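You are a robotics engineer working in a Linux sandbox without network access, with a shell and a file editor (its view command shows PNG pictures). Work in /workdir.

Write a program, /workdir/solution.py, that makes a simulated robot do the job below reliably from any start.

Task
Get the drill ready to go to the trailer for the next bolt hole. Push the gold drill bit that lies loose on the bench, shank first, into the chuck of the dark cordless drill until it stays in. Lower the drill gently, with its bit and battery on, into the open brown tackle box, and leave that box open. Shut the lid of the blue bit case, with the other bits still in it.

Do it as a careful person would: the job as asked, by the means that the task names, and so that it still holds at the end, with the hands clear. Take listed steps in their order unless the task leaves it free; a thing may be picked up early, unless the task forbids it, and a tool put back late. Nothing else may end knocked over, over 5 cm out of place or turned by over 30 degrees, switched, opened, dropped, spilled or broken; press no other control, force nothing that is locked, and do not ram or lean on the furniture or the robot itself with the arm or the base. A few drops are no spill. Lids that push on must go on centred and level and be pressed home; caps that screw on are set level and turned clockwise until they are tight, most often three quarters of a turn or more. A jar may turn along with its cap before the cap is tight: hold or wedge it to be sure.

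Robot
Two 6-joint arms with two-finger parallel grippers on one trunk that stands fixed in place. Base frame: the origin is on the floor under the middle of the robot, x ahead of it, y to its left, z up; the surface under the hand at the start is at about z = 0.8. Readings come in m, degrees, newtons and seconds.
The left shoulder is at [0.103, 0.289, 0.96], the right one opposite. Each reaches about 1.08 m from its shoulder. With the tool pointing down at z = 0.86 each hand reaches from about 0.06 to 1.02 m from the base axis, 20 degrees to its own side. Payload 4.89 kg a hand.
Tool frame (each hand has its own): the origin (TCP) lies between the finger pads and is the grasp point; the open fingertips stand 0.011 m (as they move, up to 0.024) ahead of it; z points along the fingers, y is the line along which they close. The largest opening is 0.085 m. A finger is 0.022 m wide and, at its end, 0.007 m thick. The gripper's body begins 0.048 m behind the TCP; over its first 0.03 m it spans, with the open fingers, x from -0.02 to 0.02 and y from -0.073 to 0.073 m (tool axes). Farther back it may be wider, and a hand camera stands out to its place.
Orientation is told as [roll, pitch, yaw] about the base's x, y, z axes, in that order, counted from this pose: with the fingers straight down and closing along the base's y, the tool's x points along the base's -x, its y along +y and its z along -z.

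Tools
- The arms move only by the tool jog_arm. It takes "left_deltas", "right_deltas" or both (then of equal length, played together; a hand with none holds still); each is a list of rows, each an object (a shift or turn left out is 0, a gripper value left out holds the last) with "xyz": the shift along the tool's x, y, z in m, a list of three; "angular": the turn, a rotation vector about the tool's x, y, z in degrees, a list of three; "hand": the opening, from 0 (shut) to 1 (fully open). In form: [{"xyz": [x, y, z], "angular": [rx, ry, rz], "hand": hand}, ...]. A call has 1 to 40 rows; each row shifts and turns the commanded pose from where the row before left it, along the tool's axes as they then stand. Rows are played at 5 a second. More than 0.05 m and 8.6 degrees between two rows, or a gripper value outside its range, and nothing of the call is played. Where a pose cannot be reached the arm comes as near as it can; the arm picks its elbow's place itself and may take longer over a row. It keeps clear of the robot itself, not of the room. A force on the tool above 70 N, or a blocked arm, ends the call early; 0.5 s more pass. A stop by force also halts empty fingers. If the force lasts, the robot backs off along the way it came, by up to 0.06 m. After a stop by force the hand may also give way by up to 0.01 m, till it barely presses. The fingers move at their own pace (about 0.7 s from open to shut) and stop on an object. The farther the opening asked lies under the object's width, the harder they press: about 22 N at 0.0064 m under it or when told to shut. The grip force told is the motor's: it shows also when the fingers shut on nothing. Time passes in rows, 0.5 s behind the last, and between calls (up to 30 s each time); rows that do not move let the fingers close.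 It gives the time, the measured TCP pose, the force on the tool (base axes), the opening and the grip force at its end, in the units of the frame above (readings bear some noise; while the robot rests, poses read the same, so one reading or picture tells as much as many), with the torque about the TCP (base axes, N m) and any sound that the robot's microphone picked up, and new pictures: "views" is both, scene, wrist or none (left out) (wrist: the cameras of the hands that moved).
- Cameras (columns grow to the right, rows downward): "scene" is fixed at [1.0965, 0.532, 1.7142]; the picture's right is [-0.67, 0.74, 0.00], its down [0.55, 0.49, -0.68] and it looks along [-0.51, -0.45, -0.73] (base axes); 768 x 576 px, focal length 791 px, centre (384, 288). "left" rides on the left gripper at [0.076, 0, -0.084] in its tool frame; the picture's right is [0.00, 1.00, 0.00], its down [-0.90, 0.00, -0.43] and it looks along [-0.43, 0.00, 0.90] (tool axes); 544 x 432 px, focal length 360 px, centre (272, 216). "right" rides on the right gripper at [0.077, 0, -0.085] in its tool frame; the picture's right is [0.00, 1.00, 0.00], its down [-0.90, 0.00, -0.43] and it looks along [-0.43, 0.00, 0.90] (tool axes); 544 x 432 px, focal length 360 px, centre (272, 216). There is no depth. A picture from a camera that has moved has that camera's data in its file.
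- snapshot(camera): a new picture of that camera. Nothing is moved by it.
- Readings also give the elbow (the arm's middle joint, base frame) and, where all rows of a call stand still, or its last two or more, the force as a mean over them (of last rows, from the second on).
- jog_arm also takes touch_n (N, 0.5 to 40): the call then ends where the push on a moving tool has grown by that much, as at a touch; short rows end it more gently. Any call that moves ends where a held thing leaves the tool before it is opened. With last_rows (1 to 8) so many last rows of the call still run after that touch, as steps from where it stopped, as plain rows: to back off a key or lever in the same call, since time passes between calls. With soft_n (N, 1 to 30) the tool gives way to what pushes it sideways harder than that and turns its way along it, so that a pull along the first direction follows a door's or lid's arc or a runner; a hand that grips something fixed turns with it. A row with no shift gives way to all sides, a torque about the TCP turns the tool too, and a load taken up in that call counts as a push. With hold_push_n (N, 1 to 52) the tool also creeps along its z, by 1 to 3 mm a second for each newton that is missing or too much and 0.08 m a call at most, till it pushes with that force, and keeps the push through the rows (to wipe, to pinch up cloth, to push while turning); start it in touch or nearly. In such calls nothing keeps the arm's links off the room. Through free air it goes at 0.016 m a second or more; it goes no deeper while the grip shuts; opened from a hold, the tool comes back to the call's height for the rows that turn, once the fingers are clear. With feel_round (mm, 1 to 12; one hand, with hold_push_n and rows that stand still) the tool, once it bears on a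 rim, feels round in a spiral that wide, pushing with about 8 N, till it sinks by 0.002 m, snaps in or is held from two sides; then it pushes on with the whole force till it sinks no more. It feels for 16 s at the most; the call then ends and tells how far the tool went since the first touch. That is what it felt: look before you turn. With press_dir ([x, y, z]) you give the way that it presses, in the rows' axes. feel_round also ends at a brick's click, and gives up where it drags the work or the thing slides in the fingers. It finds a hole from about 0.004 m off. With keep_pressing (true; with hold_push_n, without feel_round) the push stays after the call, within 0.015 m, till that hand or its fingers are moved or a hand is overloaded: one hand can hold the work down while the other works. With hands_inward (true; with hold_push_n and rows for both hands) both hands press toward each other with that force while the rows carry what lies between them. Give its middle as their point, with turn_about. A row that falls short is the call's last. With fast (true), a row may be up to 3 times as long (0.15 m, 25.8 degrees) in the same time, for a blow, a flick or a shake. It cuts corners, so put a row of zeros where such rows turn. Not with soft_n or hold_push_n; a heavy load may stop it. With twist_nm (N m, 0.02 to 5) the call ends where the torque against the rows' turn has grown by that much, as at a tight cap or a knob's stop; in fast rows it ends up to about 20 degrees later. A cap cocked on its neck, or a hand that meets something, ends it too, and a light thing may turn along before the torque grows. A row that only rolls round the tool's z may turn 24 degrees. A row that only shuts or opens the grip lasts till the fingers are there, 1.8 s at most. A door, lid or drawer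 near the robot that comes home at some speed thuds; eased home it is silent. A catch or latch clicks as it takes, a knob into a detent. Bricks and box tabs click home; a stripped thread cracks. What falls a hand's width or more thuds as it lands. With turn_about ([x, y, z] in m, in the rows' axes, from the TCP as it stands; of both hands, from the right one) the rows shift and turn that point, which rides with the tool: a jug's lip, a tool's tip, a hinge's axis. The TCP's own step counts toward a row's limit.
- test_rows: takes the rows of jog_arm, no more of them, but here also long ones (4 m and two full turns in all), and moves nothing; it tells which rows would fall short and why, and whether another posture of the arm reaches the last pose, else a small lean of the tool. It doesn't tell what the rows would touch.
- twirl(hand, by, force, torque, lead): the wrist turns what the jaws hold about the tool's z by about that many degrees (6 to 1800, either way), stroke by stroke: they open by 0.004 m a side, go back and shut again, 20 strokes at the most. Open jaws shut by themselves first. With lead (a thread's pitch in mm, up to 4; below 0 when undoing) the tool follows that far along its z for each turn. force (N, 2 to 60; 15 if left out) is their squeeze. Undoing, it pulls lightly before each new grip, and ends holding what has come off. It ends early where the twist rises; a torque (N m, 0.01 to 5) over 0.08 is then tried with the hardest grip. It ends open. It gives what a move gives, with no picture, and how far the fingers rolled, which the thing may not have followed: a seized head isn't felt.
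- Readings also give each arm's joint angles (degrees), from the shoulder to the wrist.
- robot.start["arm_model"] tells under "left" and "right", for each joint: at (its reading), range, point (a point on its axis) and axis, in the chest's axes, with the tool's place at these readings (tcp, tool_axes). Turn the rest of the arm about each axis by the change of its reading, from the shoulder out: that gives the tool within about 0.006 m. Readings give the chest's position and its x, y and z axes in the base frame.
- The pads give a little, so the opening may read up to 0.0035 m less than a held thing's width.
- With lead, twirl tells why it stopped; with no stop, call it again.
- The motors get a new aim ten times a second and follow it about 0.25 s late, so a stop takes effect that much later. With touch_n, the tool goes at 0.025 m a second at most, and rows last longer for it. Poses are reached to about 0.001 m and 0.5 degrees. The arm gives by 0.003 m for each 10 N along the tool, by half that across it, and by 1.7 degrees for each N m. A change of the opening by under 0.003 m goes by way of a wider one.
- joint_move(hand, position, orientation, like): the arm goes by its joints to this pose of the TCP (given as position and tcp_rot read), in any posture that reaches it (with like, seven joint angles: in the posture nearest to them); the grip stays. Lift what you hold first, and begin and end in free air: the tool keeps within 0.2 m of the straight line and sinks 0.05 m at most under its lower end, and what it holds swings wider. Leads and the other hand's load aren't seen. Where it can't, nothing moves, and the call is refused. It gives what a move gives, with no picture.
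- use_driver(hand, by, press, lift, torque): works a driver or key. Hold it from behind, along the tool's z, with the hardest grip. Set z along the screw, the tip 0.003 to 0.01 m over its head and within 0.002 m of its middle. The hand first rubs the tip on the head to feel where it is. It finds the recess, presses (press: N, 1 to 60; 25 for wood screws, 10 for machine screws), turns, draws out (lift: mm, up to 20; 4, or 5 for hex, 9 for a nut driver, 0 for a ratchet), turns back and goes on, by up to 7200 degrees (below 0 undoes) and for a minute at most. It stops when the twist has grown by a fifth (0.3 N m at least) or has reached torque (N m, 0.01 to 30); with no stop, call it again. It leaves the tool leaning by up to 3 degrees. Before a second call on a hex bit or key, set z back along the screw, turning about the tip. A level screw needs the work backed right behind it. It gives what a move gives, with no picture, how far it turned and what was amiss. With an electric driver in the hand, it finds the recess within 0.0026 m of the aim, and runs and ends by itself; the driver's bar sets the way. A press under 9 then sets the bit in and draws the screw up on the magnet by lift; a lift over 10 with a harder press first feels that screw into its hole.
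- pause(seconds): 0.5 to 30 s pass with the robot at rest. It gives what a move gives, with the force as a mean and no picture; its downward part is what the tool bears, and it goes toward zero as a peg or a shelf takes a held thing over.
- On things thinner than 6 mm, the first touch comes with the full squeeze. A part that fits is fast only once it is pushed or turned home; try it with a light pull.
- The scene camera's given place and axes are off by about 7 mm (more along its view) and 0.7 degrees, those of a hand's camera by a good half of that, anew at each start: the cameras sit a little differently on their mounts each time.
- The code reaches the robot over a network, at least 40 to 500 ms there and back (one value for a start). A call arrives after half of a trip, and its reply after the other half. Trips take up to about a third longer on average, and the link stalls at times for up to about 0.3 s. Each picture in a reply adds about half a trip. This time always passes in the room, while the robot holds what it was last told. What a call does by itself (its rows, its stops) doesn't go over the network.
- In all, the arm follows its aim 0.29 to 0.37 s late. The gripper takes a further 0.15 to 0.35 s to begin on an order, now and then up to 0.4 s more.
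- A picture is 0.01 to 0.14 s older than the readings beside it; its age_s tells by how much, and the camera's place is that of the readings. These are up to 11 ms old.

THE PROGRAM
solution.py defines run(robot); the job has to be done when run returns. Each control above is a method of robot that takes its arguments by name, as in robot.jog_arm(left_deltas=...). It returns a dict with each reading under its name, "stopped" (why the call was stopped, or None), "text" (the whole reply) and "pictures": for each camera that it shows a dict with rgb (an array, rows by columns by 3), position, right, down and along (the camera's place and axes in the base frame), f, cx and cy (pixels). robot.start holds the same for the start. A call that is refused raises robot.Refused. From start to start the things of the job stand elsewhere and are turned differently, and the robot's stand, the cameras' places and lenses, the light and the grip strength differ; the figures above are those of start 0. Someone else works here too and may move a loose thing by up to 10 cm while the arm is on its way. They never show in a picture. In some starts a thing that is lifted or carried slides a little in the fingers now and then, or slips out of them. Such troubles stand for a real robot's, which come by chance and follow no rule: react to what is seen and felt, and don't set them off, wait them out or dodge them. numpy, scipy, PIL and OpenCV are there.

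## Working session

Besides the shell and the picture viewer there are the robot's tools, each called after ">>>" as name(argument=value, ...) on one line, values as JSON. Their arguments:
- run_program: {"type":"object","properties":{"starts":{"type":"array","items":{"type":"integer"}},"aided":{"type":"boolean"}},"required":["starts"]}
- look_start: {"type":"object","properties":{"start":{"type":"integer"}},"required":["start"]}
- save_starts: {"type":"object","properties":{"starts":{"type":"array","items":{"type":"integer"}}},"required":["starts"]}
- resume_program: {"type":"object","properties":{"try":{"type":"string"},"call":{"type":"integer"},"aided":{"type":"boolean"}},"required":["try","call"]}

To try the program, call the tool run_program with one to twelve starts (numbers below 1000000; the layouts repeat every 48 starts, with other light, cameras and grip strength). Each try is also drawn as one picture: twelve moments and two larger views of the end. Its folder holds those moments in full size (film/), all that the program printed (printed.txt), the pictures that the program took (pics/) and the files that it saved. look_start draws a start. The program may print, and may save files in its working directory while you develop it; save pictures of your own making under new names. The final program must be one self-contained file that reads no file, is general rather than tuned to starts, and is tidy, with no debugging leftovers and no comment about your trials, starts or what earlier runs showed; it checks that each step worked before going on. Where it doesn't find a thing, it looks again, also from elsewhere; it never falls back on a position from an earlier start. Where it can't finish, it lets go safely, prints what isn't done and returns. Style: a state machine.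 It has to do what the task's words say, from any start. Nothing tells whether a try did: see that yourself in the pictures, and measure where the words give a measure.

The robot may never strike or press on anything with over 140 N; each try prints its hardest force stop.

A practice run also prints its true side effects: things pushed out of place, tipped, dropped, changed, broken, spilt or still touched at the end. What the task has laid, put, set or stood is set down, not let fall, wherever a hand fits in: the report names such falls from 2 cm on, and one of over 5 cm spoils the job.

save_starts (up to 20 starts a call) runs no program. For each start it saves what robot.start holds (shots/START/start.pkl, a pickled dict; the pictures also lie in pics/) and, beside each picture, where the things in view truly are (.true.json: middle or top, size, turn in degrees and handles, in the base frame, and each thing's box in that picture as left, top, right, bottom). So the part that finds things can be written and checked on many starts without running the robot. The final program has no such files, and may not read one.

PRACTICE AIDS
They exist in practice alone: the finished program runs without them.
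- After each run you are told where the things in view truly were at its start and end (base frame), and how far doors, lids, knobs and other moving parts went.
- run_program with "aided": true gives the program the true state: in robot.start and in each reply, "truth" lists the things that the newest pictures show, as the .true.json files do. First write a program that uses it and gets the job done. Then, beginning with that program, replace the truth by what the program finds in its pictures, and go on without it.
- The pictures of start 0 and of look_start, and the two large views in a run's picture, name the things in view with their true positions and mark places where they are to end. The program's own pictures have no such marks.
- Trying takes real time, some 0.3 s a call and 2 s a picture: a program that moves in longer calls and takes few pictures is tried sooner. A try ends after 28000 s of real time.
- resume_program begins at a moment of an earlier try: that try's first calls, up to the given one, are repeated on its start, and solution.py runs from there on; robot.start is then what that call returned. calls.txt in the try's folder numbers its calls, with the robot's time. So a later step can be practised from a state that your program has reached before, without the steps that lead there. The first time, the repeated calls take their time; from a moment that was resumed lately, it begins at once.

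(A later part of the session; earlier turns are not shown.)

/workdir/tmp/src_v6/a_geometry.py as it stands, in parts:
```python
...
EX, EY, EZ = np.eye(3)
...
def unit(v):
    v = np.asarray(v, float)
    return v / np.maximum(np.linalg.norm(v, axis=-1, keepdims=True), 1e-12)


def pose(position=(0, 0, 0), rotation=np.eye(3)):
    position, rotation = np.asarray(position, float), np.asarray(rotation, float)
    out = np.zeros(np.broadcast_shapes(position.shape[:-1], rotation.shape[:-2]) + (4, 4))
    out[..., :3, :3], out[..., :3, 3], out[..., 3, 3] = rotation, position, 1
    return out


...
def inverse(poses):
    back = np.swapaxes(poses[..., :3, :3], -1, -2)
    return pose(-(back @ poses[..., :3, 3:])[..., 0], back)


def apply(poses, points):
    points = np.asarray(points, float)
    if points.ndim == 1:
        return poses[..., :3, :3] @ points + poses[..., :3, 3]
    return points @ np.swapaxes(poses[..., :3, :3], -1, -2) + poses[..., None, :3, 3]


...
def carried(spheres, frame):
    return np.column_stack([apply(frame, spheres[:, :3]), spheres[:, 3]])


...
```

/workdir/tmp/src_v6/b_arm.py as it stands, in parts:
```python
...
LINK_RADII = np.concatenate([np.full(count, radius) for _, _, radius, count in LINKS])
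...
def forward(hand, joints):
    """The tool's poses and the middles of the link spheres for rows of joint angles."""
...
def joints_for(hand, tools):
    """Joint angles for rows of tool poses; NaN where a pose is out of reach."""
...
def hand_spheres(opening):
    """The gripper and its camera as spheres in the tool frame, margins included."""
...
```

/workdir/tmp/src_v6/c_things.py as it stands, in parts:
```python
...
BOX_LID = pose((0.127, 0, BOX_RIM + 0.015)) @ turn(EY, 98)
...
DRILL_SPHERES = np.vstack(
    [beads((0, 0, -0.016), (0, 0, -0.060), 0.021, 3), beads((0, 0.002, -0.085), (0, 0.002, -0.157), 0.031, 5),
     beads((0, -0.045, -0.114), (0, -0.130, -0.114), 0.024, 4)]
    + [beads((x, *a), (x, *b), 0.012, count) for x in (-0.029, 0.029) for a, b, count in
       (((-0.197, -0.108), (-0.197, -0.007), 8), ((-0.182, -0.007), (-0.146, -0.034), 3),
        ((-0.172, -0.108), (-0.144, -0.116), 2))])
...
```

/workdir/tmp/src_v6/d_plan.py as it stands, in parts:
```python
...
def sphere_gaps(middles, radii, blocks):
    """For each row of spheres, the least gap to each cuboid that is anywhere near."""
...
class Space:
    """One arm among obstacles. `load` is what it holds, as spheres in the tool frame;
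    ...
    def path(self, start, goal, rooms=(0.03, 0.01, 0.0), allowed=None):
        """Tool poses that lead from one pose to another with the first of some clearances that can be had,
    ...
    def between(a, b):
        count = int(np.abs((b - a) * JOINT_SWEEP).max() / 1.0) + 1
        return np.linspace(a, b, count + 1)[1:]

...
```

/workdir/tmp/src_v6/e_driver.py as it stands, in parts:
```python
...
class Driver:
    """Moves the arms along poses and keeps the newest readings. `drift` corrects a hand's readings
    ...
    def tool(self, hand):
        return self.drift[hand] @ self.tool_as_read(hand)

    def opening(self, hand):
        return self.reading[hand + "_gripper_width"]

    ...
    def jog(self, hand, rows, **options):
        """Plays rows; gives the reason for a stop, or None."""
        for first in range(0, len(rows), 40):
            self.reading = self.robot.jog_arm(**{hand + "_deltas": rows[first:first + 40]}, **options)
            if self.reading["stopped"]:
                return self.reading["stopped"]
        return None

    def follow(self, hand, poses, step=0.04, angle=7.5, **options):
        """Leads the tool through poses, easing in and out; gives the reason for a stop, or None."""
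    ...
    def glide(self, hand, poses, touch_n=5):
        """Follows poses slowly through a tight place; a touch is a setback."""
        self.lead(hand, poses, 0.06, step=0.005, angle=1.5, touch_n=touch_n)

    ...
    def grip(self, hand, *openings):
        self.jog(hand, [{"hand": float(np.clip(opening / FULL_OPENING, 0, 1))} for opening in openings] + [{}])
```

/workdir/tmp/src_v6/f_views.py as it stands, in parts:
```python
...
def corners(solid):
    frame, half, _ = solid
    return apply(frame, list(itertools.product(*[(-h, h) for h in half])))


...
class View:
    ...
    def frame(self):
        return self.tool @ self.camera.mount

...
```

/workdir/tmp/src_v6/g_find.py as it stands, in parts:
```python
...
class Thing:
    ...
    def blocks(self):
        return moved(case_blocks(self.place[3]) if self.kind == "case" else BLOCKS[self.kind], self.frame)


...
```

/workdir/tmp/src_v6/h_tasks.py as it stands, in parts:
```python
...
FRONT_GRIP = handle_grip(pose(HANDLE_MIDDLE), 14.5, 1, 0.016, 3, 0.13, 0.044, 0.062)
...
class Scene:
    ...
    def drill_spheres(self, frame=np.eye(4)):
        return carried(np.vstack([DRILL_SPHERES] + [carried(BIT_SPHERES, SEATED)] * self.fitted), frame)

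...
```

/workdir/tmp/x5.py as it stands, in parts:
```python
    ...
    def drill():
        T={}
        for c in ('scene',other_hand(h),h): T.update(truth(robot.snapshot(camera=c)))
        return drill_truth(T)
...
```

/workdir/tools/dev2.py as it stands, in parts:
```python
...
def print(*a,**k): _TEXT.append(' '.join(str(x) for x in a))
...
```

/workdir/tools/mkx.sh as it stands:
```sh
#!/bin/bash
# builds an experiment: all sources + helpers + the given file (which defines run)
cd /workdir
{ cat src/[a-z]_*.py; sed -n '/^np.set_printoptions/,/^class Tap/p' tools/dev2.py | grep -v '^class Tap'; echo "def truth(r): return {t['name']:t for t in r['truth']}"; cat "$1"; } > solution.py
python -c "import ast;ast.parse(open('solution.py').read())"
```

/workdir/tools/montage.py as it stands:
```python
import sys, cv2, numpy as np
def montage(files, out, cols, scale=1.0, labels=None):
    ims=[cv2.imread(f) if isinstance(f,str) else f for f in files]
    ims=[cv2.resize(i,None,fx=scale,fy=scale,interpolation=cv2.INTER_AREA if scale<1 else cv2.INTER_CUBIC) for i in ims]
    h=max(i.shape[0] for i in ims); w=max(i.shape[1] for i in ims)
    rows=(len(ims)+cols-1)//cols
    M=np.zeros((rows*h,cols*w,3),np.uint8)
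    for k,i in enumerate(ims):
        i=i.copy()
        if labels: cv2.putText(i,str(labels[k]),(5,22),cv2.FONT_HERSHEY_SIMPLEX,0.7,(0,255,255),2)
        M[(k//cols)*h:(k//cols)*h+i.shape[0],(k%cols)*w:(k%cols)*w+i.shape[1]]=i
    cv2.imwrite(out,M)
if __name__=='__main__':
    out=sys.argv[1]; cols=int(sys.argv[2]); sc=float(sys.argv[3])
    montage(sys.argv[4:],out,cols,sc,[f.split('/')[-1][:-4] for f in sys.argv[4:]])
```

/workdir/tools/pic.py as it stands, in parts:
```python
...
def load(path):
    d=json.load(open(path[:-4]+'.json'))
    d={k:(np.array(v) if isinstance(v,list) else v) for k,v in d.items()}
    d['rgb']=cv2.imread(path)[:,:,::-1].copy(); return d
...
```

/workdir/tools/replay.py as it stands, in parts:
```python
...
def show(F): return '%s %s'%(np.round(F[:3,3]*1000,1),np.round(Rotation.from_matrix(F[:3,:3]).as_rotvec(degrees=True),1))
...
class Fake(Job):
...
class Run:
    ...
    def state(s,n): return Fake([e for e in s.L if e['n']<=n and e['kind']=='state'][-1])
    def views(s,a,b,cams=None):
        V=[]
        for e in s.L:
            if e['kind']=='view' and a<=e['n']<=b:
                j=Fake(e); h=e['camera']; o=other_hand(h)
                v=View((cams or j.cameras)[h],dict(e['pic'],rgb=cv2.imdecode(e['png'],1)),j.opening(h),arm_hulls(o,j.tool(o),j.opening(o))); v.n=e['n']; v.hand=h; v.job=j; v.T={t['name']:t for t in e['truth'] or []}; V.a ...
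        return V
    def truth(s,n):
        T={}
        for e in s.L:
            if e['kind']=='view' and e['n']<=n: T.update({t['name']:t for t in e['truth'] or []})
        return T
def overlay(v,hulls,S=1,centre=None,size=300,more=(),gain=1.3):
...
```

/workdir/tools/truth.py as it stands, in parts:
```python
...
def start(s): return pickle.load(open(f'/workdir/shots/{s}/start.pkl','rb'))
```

View /workdir/runs/041_start96273/film.png

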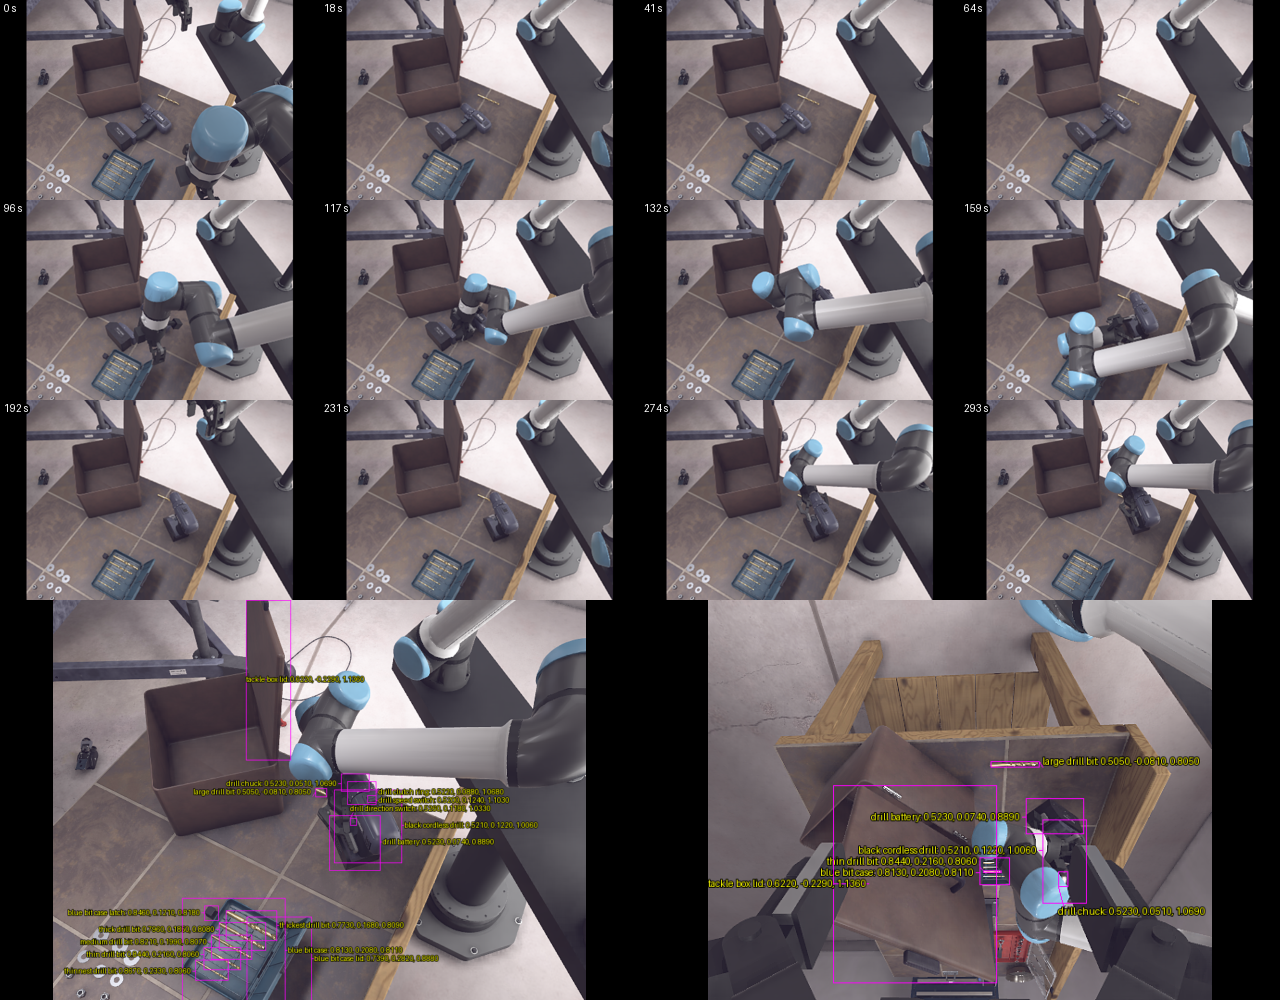

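```bash
cd /workdir && ls runs/041_start96273 runs/041_start96273/pics runs/041_start96273/film && cat > tmp/r3b.py <<'E'
exec(open('/workdir/tools/replay.py').read())
R=Run('040_start96273'); j=R.state(119); S=j.scene
tk=j.take; print(tk.hand, S.box.place)
T=R.truth(119); print(T['tackle box'], T['tackle box lid'])
for F in tk.loaded:
    q=joints_for(tk.hand,F[None]); t,L=forward(tk.hand,q)
    out=[]
    for k,b in enumerate(S.box.blocks):
        g=sphere_gaps(L[0][:,None],LINK_RADII[:,None],[b]).min(1); out.append('%d:%.0f@%d'%(k,g.min()*1000,g.argmin()))
    k=int(sphere_gaps(L[0][:,None],LINK_RADII[:,None],[S.box.blocks[4]]).min(1).argmin())
    print(show(F),q[0].round(0),out,apply(inverse(S.box.frame@BOX_LID),L[0][k])*1000)
E
python tmp/r3b.py
```

```text
runs/041_start96273:
calls.txt
film
film.png
pics
printed.txt
solution.py

runs/041_start96273/film:
00_0s.png
01_18s.png
02_41s.png
03_64s.png
04_96s.png
05_117s.png
06_132s.png
07_159s.png
08_192s.png
09_231s.png
10_274s.png
11_293s.png

runs/041_start96273/pics:
150_scene.json
150_scene.png
left (np.float64(0.7594504589202619), np.float64(-0.23511837671608982), np.float64(178.0008449173592))
{'name': 'tackle box', 'top': [0.761, -0.234, 0.804], 'size': [0.22, 0.26], 'yaw': 178.0} {'name': 'tackle box lid', 'centre': [0.619, -0.228, 1.136], 'handles': [[0.6, -0.228, 1.273]], 'moves': 'turns', 'axis': [-0.04, -1.0, 0.0], 'pivot': [0.631, -0.229, 1.005], 'now': 98.0, 'shut_open': [0.0, 98.0]}
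[520.9 118.8 900. ] [-84.1  76.8  65.1] [-37.  50.  68.  49.  44. 165.] ['0:1000@0', '1:42@36', '2:53@38', '3:1000@0', '4:40@28', '5:58@32'] [ -58.56 -206.53   64.68]
[520.9 118.8 910. ] [-85.4  78.1  64. ] [-37.  48.  69.  50.  45. 163.] ['0:1000@0', '1:42@36', '2:54@38', '3:1000@0', '4:44@28', '5:57@31'] [ -74.61 -210.91   66.23]
[520.9 118.8 920. ] [-86.8  79.3  62.9] [-37.  46.  69.  52.  45. 161.] ['0:1000@0', '1:43@36', '2:54@35', '3:1000@0', '4:46@36', '5:56@33'] [ -9.37 -98.22  92.29]
[520.9 118.8 930. ] [-86.8  79.3  62.9] [-37.  46.  69.  50.  45. 161.] ['0:1000@0', '1:43@36', '2:54@38', '3:1000@0', '4:45@36', '5:51@33'] [-19.27 -98.22  90.89]
[520.9 118.8 940. ] [-86.8  79.3  62.9] [-37.  45.  68.  49.  45. 161.] ['0:1000@0', '1:44@36', '2:55@38', '3:1000@0', '4:44@36', '5:48@33'] [-29.17 -98.22  89.5 ]
[520.9 118.8 950. ] [-86.8  79.3  62.9] [-37.  44.  68.  48.  45. 161.] ['0:1000@0', '1:46@35', '2:57@38', '3:1000@0', '4:42@36', '5:44@34'] [-39.08 -98.22  88.11]
[520.9 118.8 960. ] [-86.8  79.3  62.9] [-37.  44.  67.  47.  45. 161.] ['0:1000@0', '1:49@35', '2:60@38', '3:1000@0', '4:41@36', '5:36@36'] [-48.98 -98.22  86.72]
```

```bash
cd /workdir && cat > tmp/x8.py <<'E'
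def run(robot):
    d=Driver(robot)
    def tell(tag):
        r=robot.snapshot(camera='right'); T=truth(r); q=np.array(d.reading['left_joint angles'])
        print(tag,show(d.tool('left')),q,joints_for('left',d.tool('left')[None])[0].round(0),'%.3f'%d.opening('left'),d.reading['left_ft_force'],{k:T[k].get('now') for k in ('tackle box lid','drill chuck') if k in T})
    tell('start')
    for k in range(7):
        d.glide('left',[pose(0.01*EZ)@d.tool('left')],30); tell(k)
    robot.snapshot(camera='scene')
E
tools/mkx.sh tmp/x8.py
```

```text
(no output)
```

>>> resume_program(try="040_start96273", call=115, aided=true)

```text
start 96273: the program crashed; ended at 299 s after 10 calls; force stops 1, the hardest at 218 N; side effects: drill floor is still touched; drill floor chuck is still touched; drill floor battery is still touched; picture: runs/043_start96273/film.png
truly, at the start (base frame, m): drill chuck middle [0.627, -0.05, 0.828], turned to -2.0 degrees (shut 0.0, open 360.0); black cordless drill middle [0.65, 0.042, 0.832], turned -154.0 degrees; blue bit case lid middle [0.739, 0.282, 0.888], turned to 112.0 degrees (shut 0.0, open 112.0); tackle box lid middle [0.619, -0.228, 1.136], turned to 98.0 degrees (shut 0.0, open 98.0); large drill bit middle [0.505, -0.081, 0.805], turned -135.0 degrees; drill speed switch middle [0.563, -0.001, 0.826], slid to 0.0 (shut 0.0, open 0.01); drill clutch ring middle [0.611, -0.017, 0.828], turned to 0.0 degrees (shut 0.0, open 120.0); drill direction switch middle [0.627, 0.026, 0.835], slid to 0.005 (shut -0.005, open 0.005)
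truly, at the end (base frame, m): drill chuck middle [0.525, 0.041, 1.022], turned to -58.4 degrees (shut 0.0, open 360.0); black cordless drill middle [0.523, 0.114, 0.961], turned 2.0 degrees; blue bit case lid middle [0.739, 0.282, 0.888], turned to 112.0 degrees (shut 0.0, open 112.0); drill trigger middle [0.524, 0.09, 0.97], slid to -0.0 (shut 0.0, open 0.008); drill direction switch middle [0.528, 0.11, 0.989], slid to 0.005 (shut -0.005, open 0.005); drill clutch ring middle [0.524, 0.079, 1.022], turned to 5.8 degrees (shut 0.0, open 120.0); drill battery middle [0.527, 0.07, 0.843], turned 2.0 degrees; drill speed switch middle [0.522, 0.114, 1.058], slid to 0.0 (shut 0.0, open 0.01); large drill bit middle [0.505, -0.081, 0.805], turned -135.0 degrees; thickest drill bit middle [0.773, 0.168, 0.809], turned -135.0 degrees; thick drill bit middle [0.796, 0.185, 0.808], turned -135.0 degrees; blue bit case middle [0.813, 0.208, 0.811], turned -135.0 degrees; medium drill bit middle [0.821, 0.199, 0.807], turned -135.0 degrees; blue bit case latch middle [0.846, 0.121, 0.818], slid to 0.0 (shut 0.0, open 0.022); thin drill bit middle [0.844, 0.216, 0.806], turned -135.0 degrees; thinnest drill bit middle [0.867, 0.233, 0.806], turned -135.0 degrees
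truly, parts that move: drill chuck turns from 0 (shut) to 360 (open) degrees: -2 at the start, -58.4 to 17.2 on the way, -58.4 at the end; blue bit case lid turns from 0 (shut) to 112 (open) degrees: 112 at the start, 112 to 112 on the way, 112 at the end; tackle box lid turns from 0 (shut) to 98 (open) degrees: 98 at the start, 98 to 98 on the way, 98 at the end; drill speed switch slides from 0 (shut) to 10 (open) mm: 0 at the start, 0 to 0 on the way, 0 at the end; drill clutch ring turns from 0 (shut) to 120 (open) degrees: 0 at the start, 0 to 5.8 on the way, 5.8 at the end; drill direction switch slides from -5 (shut) to 5 (open) mm: 5 at the start, 5 to 5 on the way, 5 at the end; drill trigger slides from 0 (shut) to 8 (open) mm: -0 at the start, -0 to -0 on the way, -0 at the end; blue bit case latch slides from 0 (shut) to 22 (open) mm: 0 at the start, 0 to 0 on the way, 0 at the end
start [521.7 118.9 899.7] [-83.6  77.2  65. ] [ 37.3  49.6   0.   68.   48.6 136.  164.4] [-37.  50.  68.  49.  44. 164.] 0.043 [-3.1, 1.8, -0.5] {'drill chuck': 3.1}
0 [521.  120.2 907.3] [-83.4  76.6  65.2] [ 37.3  49.2   0.   67.8  47.4 136.1 165.2] [-37.  49.  68.  47.  44. 165.] 0.043 [-1.5, -0.1, -13.1] {'drill chuck': 12.1}
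1 [521.6 120.9 917.3] [-83.4  76.6  65.2] [ 37.2  48.6   0.   67.5  46.3 136.2 165.2] [-37.  49.  67.  46.  44. 165.] 0.043 [-0.5, 0.3, -16.2] {'drill chuck': 15.1}
2 [521.4 121.  926.5] [-83.4  76.6  65.5] [ 37.2  48.1   0.   66.9  45.1 136.1 165.1] [-37.  48.  67.  45.  44. 165.] 0.043 [0.2, 0.7, -14.7] {'drill chuck': 17.2}
3 [521.  121.3 936.5] [-82.7  76.   65.8] [ 37.2  47.9   0.   66.1  43.  136.3 166. ] [-37.  48.  66.  43.  44. 166.] 0.043 [0.5, -0.7, -17.2] {'drill chuck': 11.0}
Traceback (most recent call last):
  File "solution.py", line 2111, in run
    d.glide('left',[pose(0.01*EZ)@d.tool('left')],30); tell(k)
    ~~~~~~~^^^^^^^^^^^^^^^^^^^^^^^^^^^^^^^^^^^^^^^^^^
  File "solution.py", line 578, in glide
    self.lead(hand, poses, 0.06, step=0.005, angle=1.5, touch_n=touch_n)
    ~~~~~~~~~^^^^^^^^^^^^^^^^^^^^^^^^^^^^^^^^^^^^^^^^^^^^^^^^^^^^^^^^^^^
  File "solution.py", line 569, in lead
    raise Setback(stop or f"the {hand} hand fell short")
<run_path>.Setback: stopped in row 6 (left hand): the force on the tool passed its limit at 218 N (the readings are from after the stop); the commanded pose is now the measured one
```

View /workdir/runs/043_start96273/film.png

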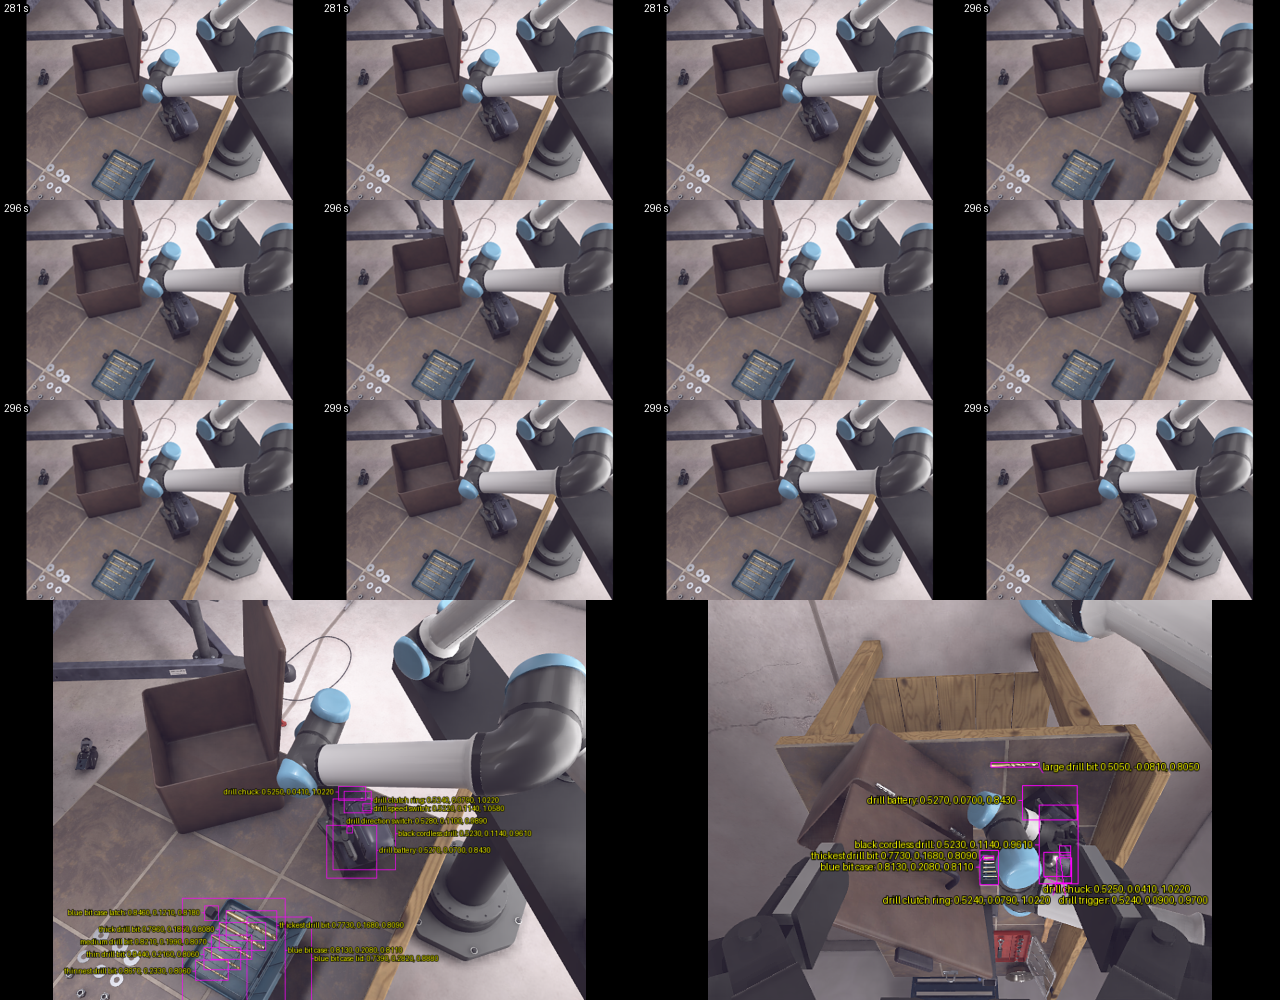

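```bash
cd /workdir && ls runs/043_start96273/pics; tail -12 runs/043_start96273/calls.txt; python - <<'E'
import pickle,glob
s=pickle.load(open(sorted(glob.glob('shots/*/start.pkl'))[0],'rb'))
import pprint
for h in ('left','right'):
    m=s['arm_model'][h]
    pprint.pprint(m,width=200,compact=True)
E
```

```text
147_right.json
147_right.png
149_right.json
149_right.png
151_right.json
151_right.png
153_right.json
153_right.png
156_right.json
156_right.png
114 282.1 s jog_arm
115 284.8 s jog_arm
116 285.2 s snapshot
117 287.6 s jog_arm
118 288.0 s snapshot
119 290.3 s jog_arm
120 290.8 s snapshot
121 293.1 s jog_arm
122 293.5 s snapshot
123 296.0 s jog_arm
124 296.3 s snapshot
125 299.2 s jog_arm
{'at': [-17.97, 4.9, 0.0, 85.54, 90.43, 90.0, -17.98],
 'axis': [[0.0, 0.0, -1.0], [-0.3086, 0.9512, 0.0], [0.0, 0.0, 0.0], [-0.3086, 0.9512, 0.0], [0.3086, -0.9512, 0.0], [0.9512, 0.3086, 0.0], [0.0, 0.0001, 1.0]],
 'point': [[0.06, 0.42, 0.0], [0.1026, 0.2887, 0.0], [0.1026, 0.2887, 0.0], [0.0967, 0.4245, 0.4234], [0.4695, 0.5455, 0.4205], [0.5087, 0.4247, 0.4205], [0.6038, 0.4555, 0.3205]],
 'range': [[-170.0, 170.0], [-95.0, 112.0], [0.0, 0.0], [2.0, 164.0], [-66.0, 273.0], [-170.0, 170.0], [-175.0, 175.0]],
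 'slides': [False, False, False, False, False, False, False],
 'tcp': [0.6038, 0.4555, 0.1784],
 'tool_axes': [[-1.0, 0.0, 0.0], [0.0, 1.0, -0.0001], [0.0, -0.0001, -1.0]]}
{'at': [24.83, 2.8, 0.0, 80.57, 83.38, 90.0, 24.82],
 'axis': [[0.0, 0.0, 1.0], [-0.4199, 0.9076, 0.0], [0.0, 0.0, 0.0], [-0.4199, 0.9076, 0.0], [0.4199, -0.9076, 0.0], [-0.9076, -0.4199, -0.0001], [0.0001, 0.0001, -1.0]],
 'point': [[0.06, -0.42, 0.0], [0.0021, -0.2948, 0.0], [0.0021, -0.2948, 0.0], [0.0759, -0.4049, 0.4245], [0.4293, -0.2414, 0.4697], [0.376, -0.1262, 0.4697], [0.4668, -0.0842, 0.3697]],
 'range': [[-170.0, 170.0], [-95.0, 112.0], [0.0, 0.0], [2.0, 164.0], [-66.0, 273.0], [-170.0, 170.0], [-175.0, 175.0]],
 'slides': [False, False, False, False, False, False, False],
 'tcp': [0.4668, -0.0842, 0.2277],
 'tool_axes': [[-1.0, -0.0001, -0.0001], [-0.0001, 1.0, 0.0001], [0.0001, 0.0001, -1.0]]}
```

```bash
cd /workdir && cat > tmp/r3c.py <<'E'
exec(open('/workdir/tools/replay.py').read())
R=Run('040_start96273'); j=R.state(119); S=j.scene
tk=j.take
load=S.drill_spheres(inverse(tk.grip.tool)); H=hand_spheres(0.044)
for F in tk.loaded:
    q=joints_for(tk.hand,F[None]); t,L=forward(tk.hand,q); L=L[0]
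    def g(sp,sl):
        P=apply(F,sp[:,:3]); D=np.linalg.norm(P[:,None]-L[None,sl],axis=-1)-sp[:,3:]-LINK_RADII[sl]
        a,b=np.unravel_index(D.argmin(),D.shape); return '%.0f (%d,%d)'%(D.min()*1000,a,b+sl.start)
    print(q[0].round(0),'load-fore',g(load,slice(0,26)),'load-w1',g(load,slice(26,32)),'load-w2',g(load,slice(32,36)),'hand-fore',g(H,slice(0,26)),'hand-w1',g(H,slice(26,32)))
E
python tmp/r3c.py
cat > tmp/x8.py <<'E'
def run(robot):
    d=Driver(robot)
    up=(0.005*EZ@d.tool('left')[:3,:3]).tolist()
    print(robot.test_rows(left_deltas=[{'xyz':up}]*8)['text'][:700])
    for k in range(7):
        up=(0.002*EZ@d.tool('left')[:3,:3]).tolist()
        d.jog('left',[{'xyz':up},{}],touch_n=30); r=d.reading
        print(k,show(d.tool('left')),np.array(r['left_joint angles']),'%.3f'%d.opening('left'),r['left_ft_force'],r['left_torque'],r['time_s'],(r['stopped'] or '')[:90])
        if r['stopped']: print(r['text'][:900]); break
E
tools/mkx.sh tmp/x8.py
```

```text
[-37.  50.  68.  49.  44. 165.] load-fore 14 (0,24) load-w1 19 (0,27) load-w2 74 (0,33) hand-fore 44 (12,25) hand-w1 29 (0,29)
[-37.  48.  69.  50.  45. 163.] load-fore 14 (0,24) load-w1 18 (0,27) load-w2 74 (0,33) hand-fore 44 (12,25) hand-w1 30 (0,29)
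[-37.  46.  69.  52.  45. 161.] load-fore 15 (0,24) load-w1 17 (0,27) load-w2 74 (0,33) hand-fore 45 (12,25) hand-w1 30 (0,29)
[-37.  46.  69.  50.  45. 161.] load-fore 14 (0,24) load-w1 17 (0,27) load-w2 74 (0,33) hand-fore 45 (12,25) hand-w1 30 (0,29)
[-37.  45.  68.  49.  45. 161.] load-fore 13 (0,24) load-w1 17 (0,27) load-w2 74 (0,33) hand-fore 45 (12,25) hand-w1 30 (0,29)
[-37.  44.  68.  48.  45. 161.] load-fore 13 (0,24) load-w1 17 (0,27) load-w2 74 (0,33) hand-fore 45 (12,25) hand-w1 30 (0,29)
[-37.  44.  67.  47.  45. 161.] load-fore 12 (0,24) load-w1 17 (0,27) load-w2 74 (0,33) hand-fore 45 (12,25) hand-w1 30 (0,29)
```

>>> resume_program(try="043_start96273", call=124, aided=true)

```text
start 96273: the program ran to its end; ended at 307 s after 8 calls; force stops 0; side effects: drill floor is still touched; drill floor chuck is still touched; picture: runs/044_start96273/film.png
truly, at the start (base frame, m): drill chuck middle [0.627, -0.05, 0.828], turned to -2.0 degrees (shut 0.0, open 360.0); black cordless drill middle [0.65, 0.042, 0.832], turned -154.0 degrees; blue bit case lid middle [0.739, 0.282, 0.888], turned to 112.0 degrees (shut 0.0, open 112.0); tackle box lid middle [0.619, -0.228, 1.136], turned to 98.0 degrees (shut 0.0, open 98.0); large drill bit middle [0.505, -0.081, 0.805], turned -135.0 degrees; drill speed switch middle [0.563, -0.001, 0.826], slid to 0.0 (shut 0.0, open 0.01); drill clutch ring middle [0.611, -0.017, 0.828], turned to 0.0 degrees (shut 0.0, open 120.0); drill direction switch middle [0.627, 0.026, 0.835], slid to 0.005 (shut -0.005, open 0.005)
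truly, at the end (base frame, m): drill chuck middle [0.516, 0.042, 1.035], turned to -61.2 degrees (shut 0.0, open 360.0); black cordless drill middle [0.522, 0.116, 0.975], turned -4.0 degrees; blue bit case lid middle [0.739, 0.282, 0.888], turned to 112.0 degrees (shut 0.0, open 112.0); drill trigger middle [0.52, 0.091, 0.984], slid to -0.0 (shut 0.0, open 0.008); drill direction switch middle [0.526, 0.111, 1.003], slid to 0.005 (shut -0.005, open 0.005); drill clutch ring middle [0.519, 0.08, 1.036], turned to 0.0 degrees (shut 0.0, open 120.0); drill battery middle [0.52, 0.073, 0.856], turned -4.0 degrees; drill speed switch middle [0.521, 0.114, 1.072], slid to -0.0 (shut 0.0, open 0.01); large drill bit middle [0.505, -0.081, 0.805], turned -135.0 degrees; thickest drill bit middle [0.773, 0.168, 0.809], turned -135.0 degrees; thick drill bit middle [0.796, 0.185, 0.808], turned -135.0 degrees; blue bit case middle [0.813, 0.208, 0.811], turned -135.0 degrees; medium drill bit middle [0.821, 0.199, 0.807], turned -135.0 degrees; blue bit case latch middle [0.846, 0.121, 0.818], slid to 0.0 (shut 0.0, open 0.022); thin drill bit middle [0.844, 0.216, 0.806], turned -135.0 degrees; thinnest drill bit middle [0.867, 0.233, 0.806], turned -135.0 degrees
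truly, parts that move: drill chuck turns from 0 (shut) to 360 (open) degrees: -2 at the start, -61.2 to 17.2 on the way, -61.2 at the end; blue bit case lid turns from 0 (shut) to 112 (open) degrees: 112 at the start, 112 to 112 on the way, 112 at the end; tackle box lid turns from 0 (shut) to 98 (open) degrees: 98 at the start, 98 to 98 on the way, 98 at the end; drill speed switch slides from 0 (shut) to 10 (open) mm: 0 at the start, 0 to 0 on the way, -0 at the end; drill clutch ring turns from 0 (shut) to 120 (open) degrees: 0 at the start, 0 to 0 on the way, 0 at the end; drill direction switch slides from -5 (shut) to 5 (open) mm: 5 at the start, 5 to 5 on the way, 5 at the end; drill trigger slides from 0 (shut) to 8 (open) mm: -0 at the start, -0 to -0 on the way, -0 at the end; blue bit case latch slides from 0 (shut) to 22 (open) mm: 0 at the start, 0 to 0 on the way, 0 at the end
every row is in reach
0 [520.7 120.8 939.6] [-83.2  76.6  65.5] [ 37.2  47.3   0.   66.3  43.5 136.1 165.3] 0.043 [-1.6, 0.0, -14.0] [0.36, -0.11, -0.1] 298.2 
1 [520.8 120.3 941.6] [-83.4  76.6  65.3] [ 37.2  47.1   0.   66.3  43.7 136.  165.1] 0.043 [0.0, -0.1, -12.6] [0.36, 0.04, -0.02] 299.6 
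2 [521.6 120.6 943.5] [-83.2  76.6  65.2] [ 37.2  47.1   0.   66.1  43.3 136.2 165.3] 0.043 [-1.8, 1.6, -14.2] [0.36, -0.08, -0.11] 301.0 
3 [521.7 121.1 946. ] [-83.4  76.6  65.2] [ 37.2  46.8   0.   66.1  43.3 136.2 165.1] 0.043 [-1.3, 0.6, -12.6] [0.31, -0.09, -0.06] 302.4 
4 [521.9 120.2 947.6] [-83.5  76.6  65.5] [ 37.2  46.9   0.   65.7  42.9 136.  165. ] 0.043 [0.1, 0.4, -11.6] [0.3, 0.01, 0.04] 303.8 
5 [521.2 119.8 950.7] [-82.8  76.2  66.4] [ 37.2  47.4   0.   64.7  41.  135.9 165.6] 0.043 [3.6, 2.3, -40.4] [1.89, 0.94, 0.17] 305.1 
6 [522.  121.3 947.8] [-79.5  73.2  69.7] [ 37.2  50.5   0.   61.9  34.6 136.4 170.1] 0.046 [0.6, 1.2, -11.8] [0.38, 0.0, -0.03] 307.1
```

```bash
cd /workdir && cat > tmp/r3d.py <<'E'
exec(open('/workdir/tools/replay.py').read())
import os
def rel(hand,tool,P):
    q=joints_for(hand,tool[None]); t,L=forward(hand,q); L=L[0]
    along=unit(L[25]-L[12]); inward=unit(L[31]-L[26]); n=np.cross(along,inward)
    return (P-L[25])@np.column_stack([along,inward,n])*1000
R=Run('040_start96273'); j=R.state(119); tk=j.take
for F in tk.loaded[[0,3,6]]:
    D=F@inverse(tk.grip.tool)
    print(rel(tk.hand,F,apply(D,np.array([[0,0,0],[0,0,-0.016],[0,0,-0.04],[0,0,-0.07],[0,0,-0.1]]))).round(0).tolist())
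print('least load-to-arm gaps over the holds of earlier runs')
for d in sorted(os.listdir('runs')):
    if d[:3] not in ('032','037','039','040') or not os.path.exists('runs/'+d+'/log.pkl'): continue
    R=Run(d); out=[]
    for e in R.L:
        if e['kind']=='state' and e['name']=='set_drill_down':
            try: j=Fake(e)
            except Exception: continue
            for h in (j.take,j.leave):
                load=j.scene.drill_spheres(inverse(h.grip.tool)); q=joints_for(h.hand,h.loaded); t,L=forward(h.hand,q)
                P=apply(t,load[:,:3]); D=np.linalg.norm(P[:,:,None]-L[:,None,:35],axis=-1)-load[:,3:]-LINK_RADII[:35]
                i,a,b=np.unravel_index(D.argmin(),D.shape); 
                D=D[:,:,:32]; i2,a2,b2=np.unravel_index(D.argmin(),D.shape)
                out.append('%s r%d sw%.0f %.0f(%d,%d)'%(h.hand[0],h.drill.rest,q[i2,4],D.min()*1000,a2,b2))
    print(d,' | '.join(out))
E
python tmp/r3d.py
```

```text
[[-27.0, 27.0, 69.0], [-36.0, 15.0, 74.0], [-51.0, -3.0, 82.0], [-69.0, -25.0, 91.0], [-87.0, -47.0, 100.0]]
[[-22.0, 24.0, 70.0], [-32.0, 13.0, 75.0], [-46.0, -5.0, 83.0], [-63.0, -27.0, 93.0], [-81.0, -50.0, 103.0]]
[[-26.0, 24.0, 68.0], [-36.0, 13.0, 73.0], [-50.0, -5.0, 80.0], [-68.0, -27.0, 89.0], [-86.0, -50.0, 98.0]]
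least load-to-arm gaps over the holds of earlier runs
032_start15 r r0 sw93 94(47,30) | r r0 sw81 97(47,31)
032_start16 r r0 sw90 118(33,30) | r r0 sw94 110(0,28) | r r0 sw94 65(47,29) | r r0 sw93 98(47,30)
032_start17 l r0 sw94 102(0,31) | l r0 sw92 118(33,31) | r r0 sw94 66(47,29) | r r0 sw93 94(47,30)
032_start18 l r0 sw86 79(0,29) | l r0 sw92 118(33,31) | r r0 sw94 66(47,29) | r r0 sw86 88(47,31)
032_start19 r r0 sw89 75(0,31) | r r0 sw94 109(0,28) | r r0 sw94 64(47,29) | r r0 sw85 75(47,31)
032_start20 r r0 sw86 50(47,31) | r r0 sw92 103(47,30)
032_start21 r r0 sw86 46(47,31) | r r0 sw90 108(47,31)
032_start22 l r0 sw92 83(0,31) | l r0 sw90 118(20,30) | r r0 sw94 83(47,29) | r r0 sw94 76(47,29)
032_start23 r r0 sw86 64(47,31) | r r0 sw88 77(47,31)
032_start24 r r0 sw88 77(0,31) | r r0 sw92 119(33,31) | r r0 sw92 104(47,30) | r r0 sw93 89(47,30)
037_start23 r r0 sw86 63(47,31) | r r0 sw87 76(47,31)
037_start26 l r0 sw86 79(0,28) | l r0 sw86 125(0,28) | r r0 sw89 108(47,31) | r r0 sw86 86(47,31)
037_start27 l r0 sw94 97(0,31) | l r0 sw92 119(33,30) | r r0 sw94 57(47,29) | r r0 sw85 80(47,31)
037_start29 r r0 sw89 107(47,31) | r r0 sw89 108(47,31)
037_start31 r r0 sw92 74(0,30) | r r0 sw94 110(0,28) | r r0 sw94 65(47,29) | r r0 sw102 101(32,27)
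037_start32 l r0 sw94 51(47,31) | l r0 sw94 93(47,31)
037_start34 l r0 sw94 120(0,31) | l r0 sw92 118(33,31) | r r0 sw94 65(47,29) | r r0 sw99 108(47,31)
037_start35 l r0 sw94 54(47,31) | l r0 sw94 88(47,30)
037_start36 l r0 sw90 118(20,30) | l r0 sw92 118(33,31) | r r0 sw94 61(47,29) | r r0 sw90 108(47,31)
037_start37 r r0 sw88 79(0,31) | r r0 sw94 110(0,28) | r r0 sw94 65(47,29) | r r0 sw99 108(47,31)
037_start38 r r0 sw88 103(47,31) | r r0 sw94 44(47,29)
037_start39 l r0 sw87 122(20,31) | l r0 sw92 118(33,31) | r r0 sw94 110(0,28) | r r0 sw94 112(0,28) | r r0 sw94 67(47,29) | r r0 sw91 108(47,31)
039_start48092 l r0 sw86 122(0,28) | l r0 sw86 124(0,28) | r r0 sw90 108(47,31) | r r0 sw85 81(47,31) | r r0 sw86 129(20,29) | r r0 sw86 123(20,29)
039_start48142 r r0 sw86 89(47,31) | r r0 sw93 99(47,30)
039_start48191 r r0 sw94 55(47,29) | r r0 sw85 71(47,31)
039_start48192 r r0 sw90 108(47,31) | r r0 sw93 94(47,30)
039_start48241 l r0 sw86 56(47,29) | l r0 sw94 84(47,31)
039_start48290 l r0 sw93 87(0,31) | l r0 sw92 118(33,31) | r r0 sw94 66(47,29) | r r0 sw94 45(47,29)
039_start48339 l r0 sw86 108(0,28) | l r0 sw92 119(33,30) | r r0 sw98 54(47,29) | r r0 sw85 80(47,31)
039_start48388 r r0 sw86 122(0,31) | r r0 sw94 92(0,28) | l r0 sw93 96(47,31) | l r0 sw89 95(47,31)
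039_start48437 l r0 sw86 104(0,28) | l r0 sw92 118(33,31) | r r0 sw94 62(47,29) | r r0 sw87 66(47,31)
039_start48486 l r0 sw89 73(0,30) | l r0 sw86 116(0,28) | r r0 sw89 108(47,31) | r r0 sw86 85(47,31)
039_start48553 l r1 sw71 145(7,31) | l r3 sw104 119(7,20) | r r3 sw25 121(20,31) | r r0 sw94 106(0,28) | r r0 sw94 60(47,29) | r r0 sw113 96(47,30)
039_start48604 l r1 sw86 152(7,30) | l r3 sw101 89(7,18) | r r3 sw25 121(20,31) | r r0 sw94 102(0,28) | r r0 sw94 57(47,29) | r r0 sw86 91(47,31)
040_start48092 l r0 sw86 122(0,28) | l r0 sw86 124(0,28) | r r0 sw90 108(47,31) | r r0 sw85 81(47,31)
040_start48339 l r0 sw86 108(0,28) | l r0 sw91 118(33,31) | r r0 sw97 73(47,29) | r r0 sw85 80(47,31)
040_start96092 l r0 sw86 122(0,28) | l r0 sw86 124(0,28) | r r0 sw90 108(47,31) | r r0 sw85 81(47,31)
040_start96121 l r1 sw71 144(7,31) | l r3 sw104 119(7,20) | r r3 sw25 121(20,31) | r r0 sw94 106(0,28) | r r0 sw94 61(47,29) | r r0 sw113 96(47,30)
040_start96170 l r0 sw86 79(0,28) | l r0 sw86 129(20,31) | r r0 sw91 107(47,31) | r r0 sw86 86(47,31)
040_start96224 l r0 sw94 107(0,31) | l r0 sw86 120(0,28) | l r0 sw86 75(47,29) | l r0 sw94 93(47,31)
040_start96273 l r1 sw74 136(7,30) | l r3 sw106 115(7,19) | l r3 sw45 12(0,24) | l r0 sw86 114(0,28) | r r0 sw89 107(47,31) | r r0 sw68 93(47,31)
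040_start96331 r r0 sw93 91(47,30) | r r0 sw86 85(47,31)
040_start96343 l r0 sw86 91(0,28) | l r0 sw88 118(20,31) | r r0 sw93 97(47,30) | r r0 sw90 108(47,31)
040_start96392 r r0 sw87 101(47,31) | r r0 sw93 97(47,30)
040_start96472 r r0 sw86 48(47,31) | r r0 sw91 108(47,31)
040_start96521 r r0 sw93 98(47,30) | r r0 sw92 104(47,30)
```

```bash
cd /workdir && cat > tmp/x8.py <<'E'
def run(robot):
    d=Driver(robot); h='left'
    def go(q,**k):
        a=joints_for(h,d.tool(h)[None])[0]
        return d.follow(h,forward(h,Space.between(a,np.array(q,float)))[0],**k)
    def gap_now():
        q=joints_for(h,d.tool(h)[None]); t,L=forward(h,q); load=carried(DRILL_SPHERES,inverse(FRONT_GRIP.tool))
        D=np.linalg.norm(apply(t[0],load[:,:3])[:,None]-L[0][None,:32],axis=-1)-load[:,3:]-LINK_RADII[:32]
        return D.min()*1000
    def watch(tag):
        F=[];M=[]
        for _ in range(6):
            d.jog(h,[{}]); F.append(d.reading['left_ft_force']); M.append(d.reading['left_torque'])
        T=truth(robot.snapshot(camera='scene'))
        print(tag,joints_for(h,d.tool(h)[None])[0].round(1),'gap %.0f'%gap_now(),'F',np.mean(F,0).round(1),'sd',np.std(F,0).round(1),'M',np.mean(M,0).round(2),'chuck',T.get('drill chuck',{}).get('now'))
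    print(go([-36,42,68,45,52,165],step=0.01,angle=3)); print(go([-25,30,68,33,70,165],step=0.02,angle=4))
    for s in (70,60,54,50,47,44,42,40,38,36):
        stop=go([-25,30,68,33,s,165],step=0.004,angle=1,touch_n=8); watch(s)
        if stop: print(stop[:80]); break
E
tools/mkx.sh tmp/x8.py
```

```text
(no output)
```

>>> resume_program(try="040_start96273", call=115, aided=true)

```text
start 96273: the program ran to its end; ended at 334 s after 34 calls; force stops 0; side effects: drill floor is still touched; drill floor chuck is still touched; picture: runs/045_start96273/film.png
truly, at the start (base frame, m): drill chuck middle [0.627, -0.05, 0.828], turned to -2.0 degrees (shut 0.0, open 360.0); black cordless drill middle [0.65, 0.042, 0.832], turned -154.0 degrees; blue bit case lid middle [0.739, 0.282, 0.888], turned to 112.0 degrees (shut 0.0, open 112.0); tackle box lid middle [0.619, -0.228, 1.136], turned to 98.0 degrees (shut 0.0, open 98.0); large drill bit middle [0.505, -0.081, 0.805], turned -135.0 degrees; drill speed switch middle [0.563, -0.001, 0.826], slid to 0.0 (shut 0.0, open 0.01); drill clutch ring middle [0.611, -0.017, 0.828], turned to 0.0 degrees (shut 0.0, open 120.0); drill direction switch middle [0.627, 0.026, 0.835], slid to 0.005 (shut -0.005, open 0.005)
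truly, at the end (base frame, m): drill chuck middle [0.516, 0.174, 1.211], turned to 12.8 degrees (shut 0.0, open 360.0); black cordless drill middle [0.495, 0.241, 1.147], turned 20.0 degrees; blue bit case lid middle [0.739, 0.282, 0.888], turned to 112.0 degrees (shut 0.0, open 112.0); drill trigger middle [0.503, 0.218, 1.157], slid to -0.0 (shut 0.0, open 0.008); drill direction switch middle [0.5, 0.239, 1.175], slid to 0.005 (shut -0.005, open 0.005); drill battery middle [0.517, 0.196, 1.031], turned 20.0 degrees; drill clutch ring middle [0.504, 0.21, 1.209], turned to -0.0 degrees (shut 0.0, open 120.0); drill speed switch middle [0.489, 0.244, 1.243], slid to 0.0 (shut 0.0, open 0.01); thickest drill bit middle [0.773, 0.168, 0.809], turned -135.0 degrees; thick drill bit middle [0.796, 0.185, 0.808], turned -135.0 degrees; blue bit case middle [0.813, 0.208, 0.811], turned -135.0 degrees; large drill bit middle [0.505, -0.081, 0.805], turned -135.0 degrees; medium drill bit middle [0.821, 0.199, 0.807], turned -135.0 degrees
truly, parts that move: drill chuck turns from 0 (shut) to 360 (open) degrees: -2 at the start, -2 to 13.6 on the way, 12.8 at the end; blue bit case lid turns from 0 (shut) to 112 (open) degrees: 112 at the start, 112 to 112 on the way, 112 at the end; tackle box lid turns from 0 (shut) to 98 (open) degrees: 98 at the start, 96.9 to 98 on the way, 96.9 at the end; drill speed switch slides from 0 (shut) to 10 (open) mm: 0 at the start, 0 to 0 on the way, 0 at the end; drill clutch ring turns from 0 (shut) to 120 (open) degrees: 0 at the start, 0 to 0 on the way, -0 at the end; drill direction switch slides from -5 (shut) to 5 (open) mm: 5 at the start, 5 to 5 on the way, 5 at the end; drill trigger slides from 0 (shut) to 8 (open) mm: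 -0 at the start, -0 to -0 on the way, -0 at the end; blue bit case latch slides from 0 (shut) to 22 (open) mm: 0 at the start, 0 to 0 on the way, 0 at the end
None
None
70 [-25.   30.   68.   33.   70.1 165.4] gap 35 F [ -0.1  -0.  -12.8] sd [0.4 0.5 0.6] M [0.25 0.2  0.02] chuck 5.9
60 [-24.9  30.2  67.7  32.8  60.1 164.8] gap 20 F [ -0.1  -0.1 -12.8] sd [0.5 0.4 0.4] M [0.29 0.14 0.  ] chuck 5.9
54 [-25.   29.8  68.2  33.2  53.7 164.8] gap 13 F [  0.    0.1 -12.9] sd [0.3 0.4 0.2] M [ 0.29  0.13 -0.01] chuck 5.9
50 [-25.2  29.8  68.5  33.4  49.8 165.7] gap 10 F [ -2.    1.  -15.2] sd [0.8 0.6 1.6] M [ 0.36 -0.06 -0.09] chuck 12.7
stopped in row 8 (left hand): the force on the tool changed by as much as was as
```

```bash
cd /workdir && cat > tmp/r3e.py <<'E'
exec(open('/workdir/tools/replay.py').read())
import json
R=Run('040_start96273'); j=R.state(119); S=j.scene
ims=[]
for n in (80,125):
    pass
V=R.views(60,126); print([(v.n,v.hand) for v in V])
for v in V:
    if v.n in (108,125) or (v.hand=='right' and v.n<98 and len(ims)<2):
        c=apply(S.box.frame@BOX_LID,np.array([-0.13,0,0.02]))
        ims.append(overlay(v,[corners(b) for b in S.box.blocks[4:]],S=2.2,centre=c,size=620,gain=1.5))
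        
montage(ims,'/workdir/tmp/r3e.png',2)
E
python tmp/r3e.py
```

```text
[(74, 'left'), (78, 'left'), (82, 'left'), (86, 'right'), (90, 'right'), (94, 'right'), (106, 'left'), (108, 'right'), (125, 'right')]
```

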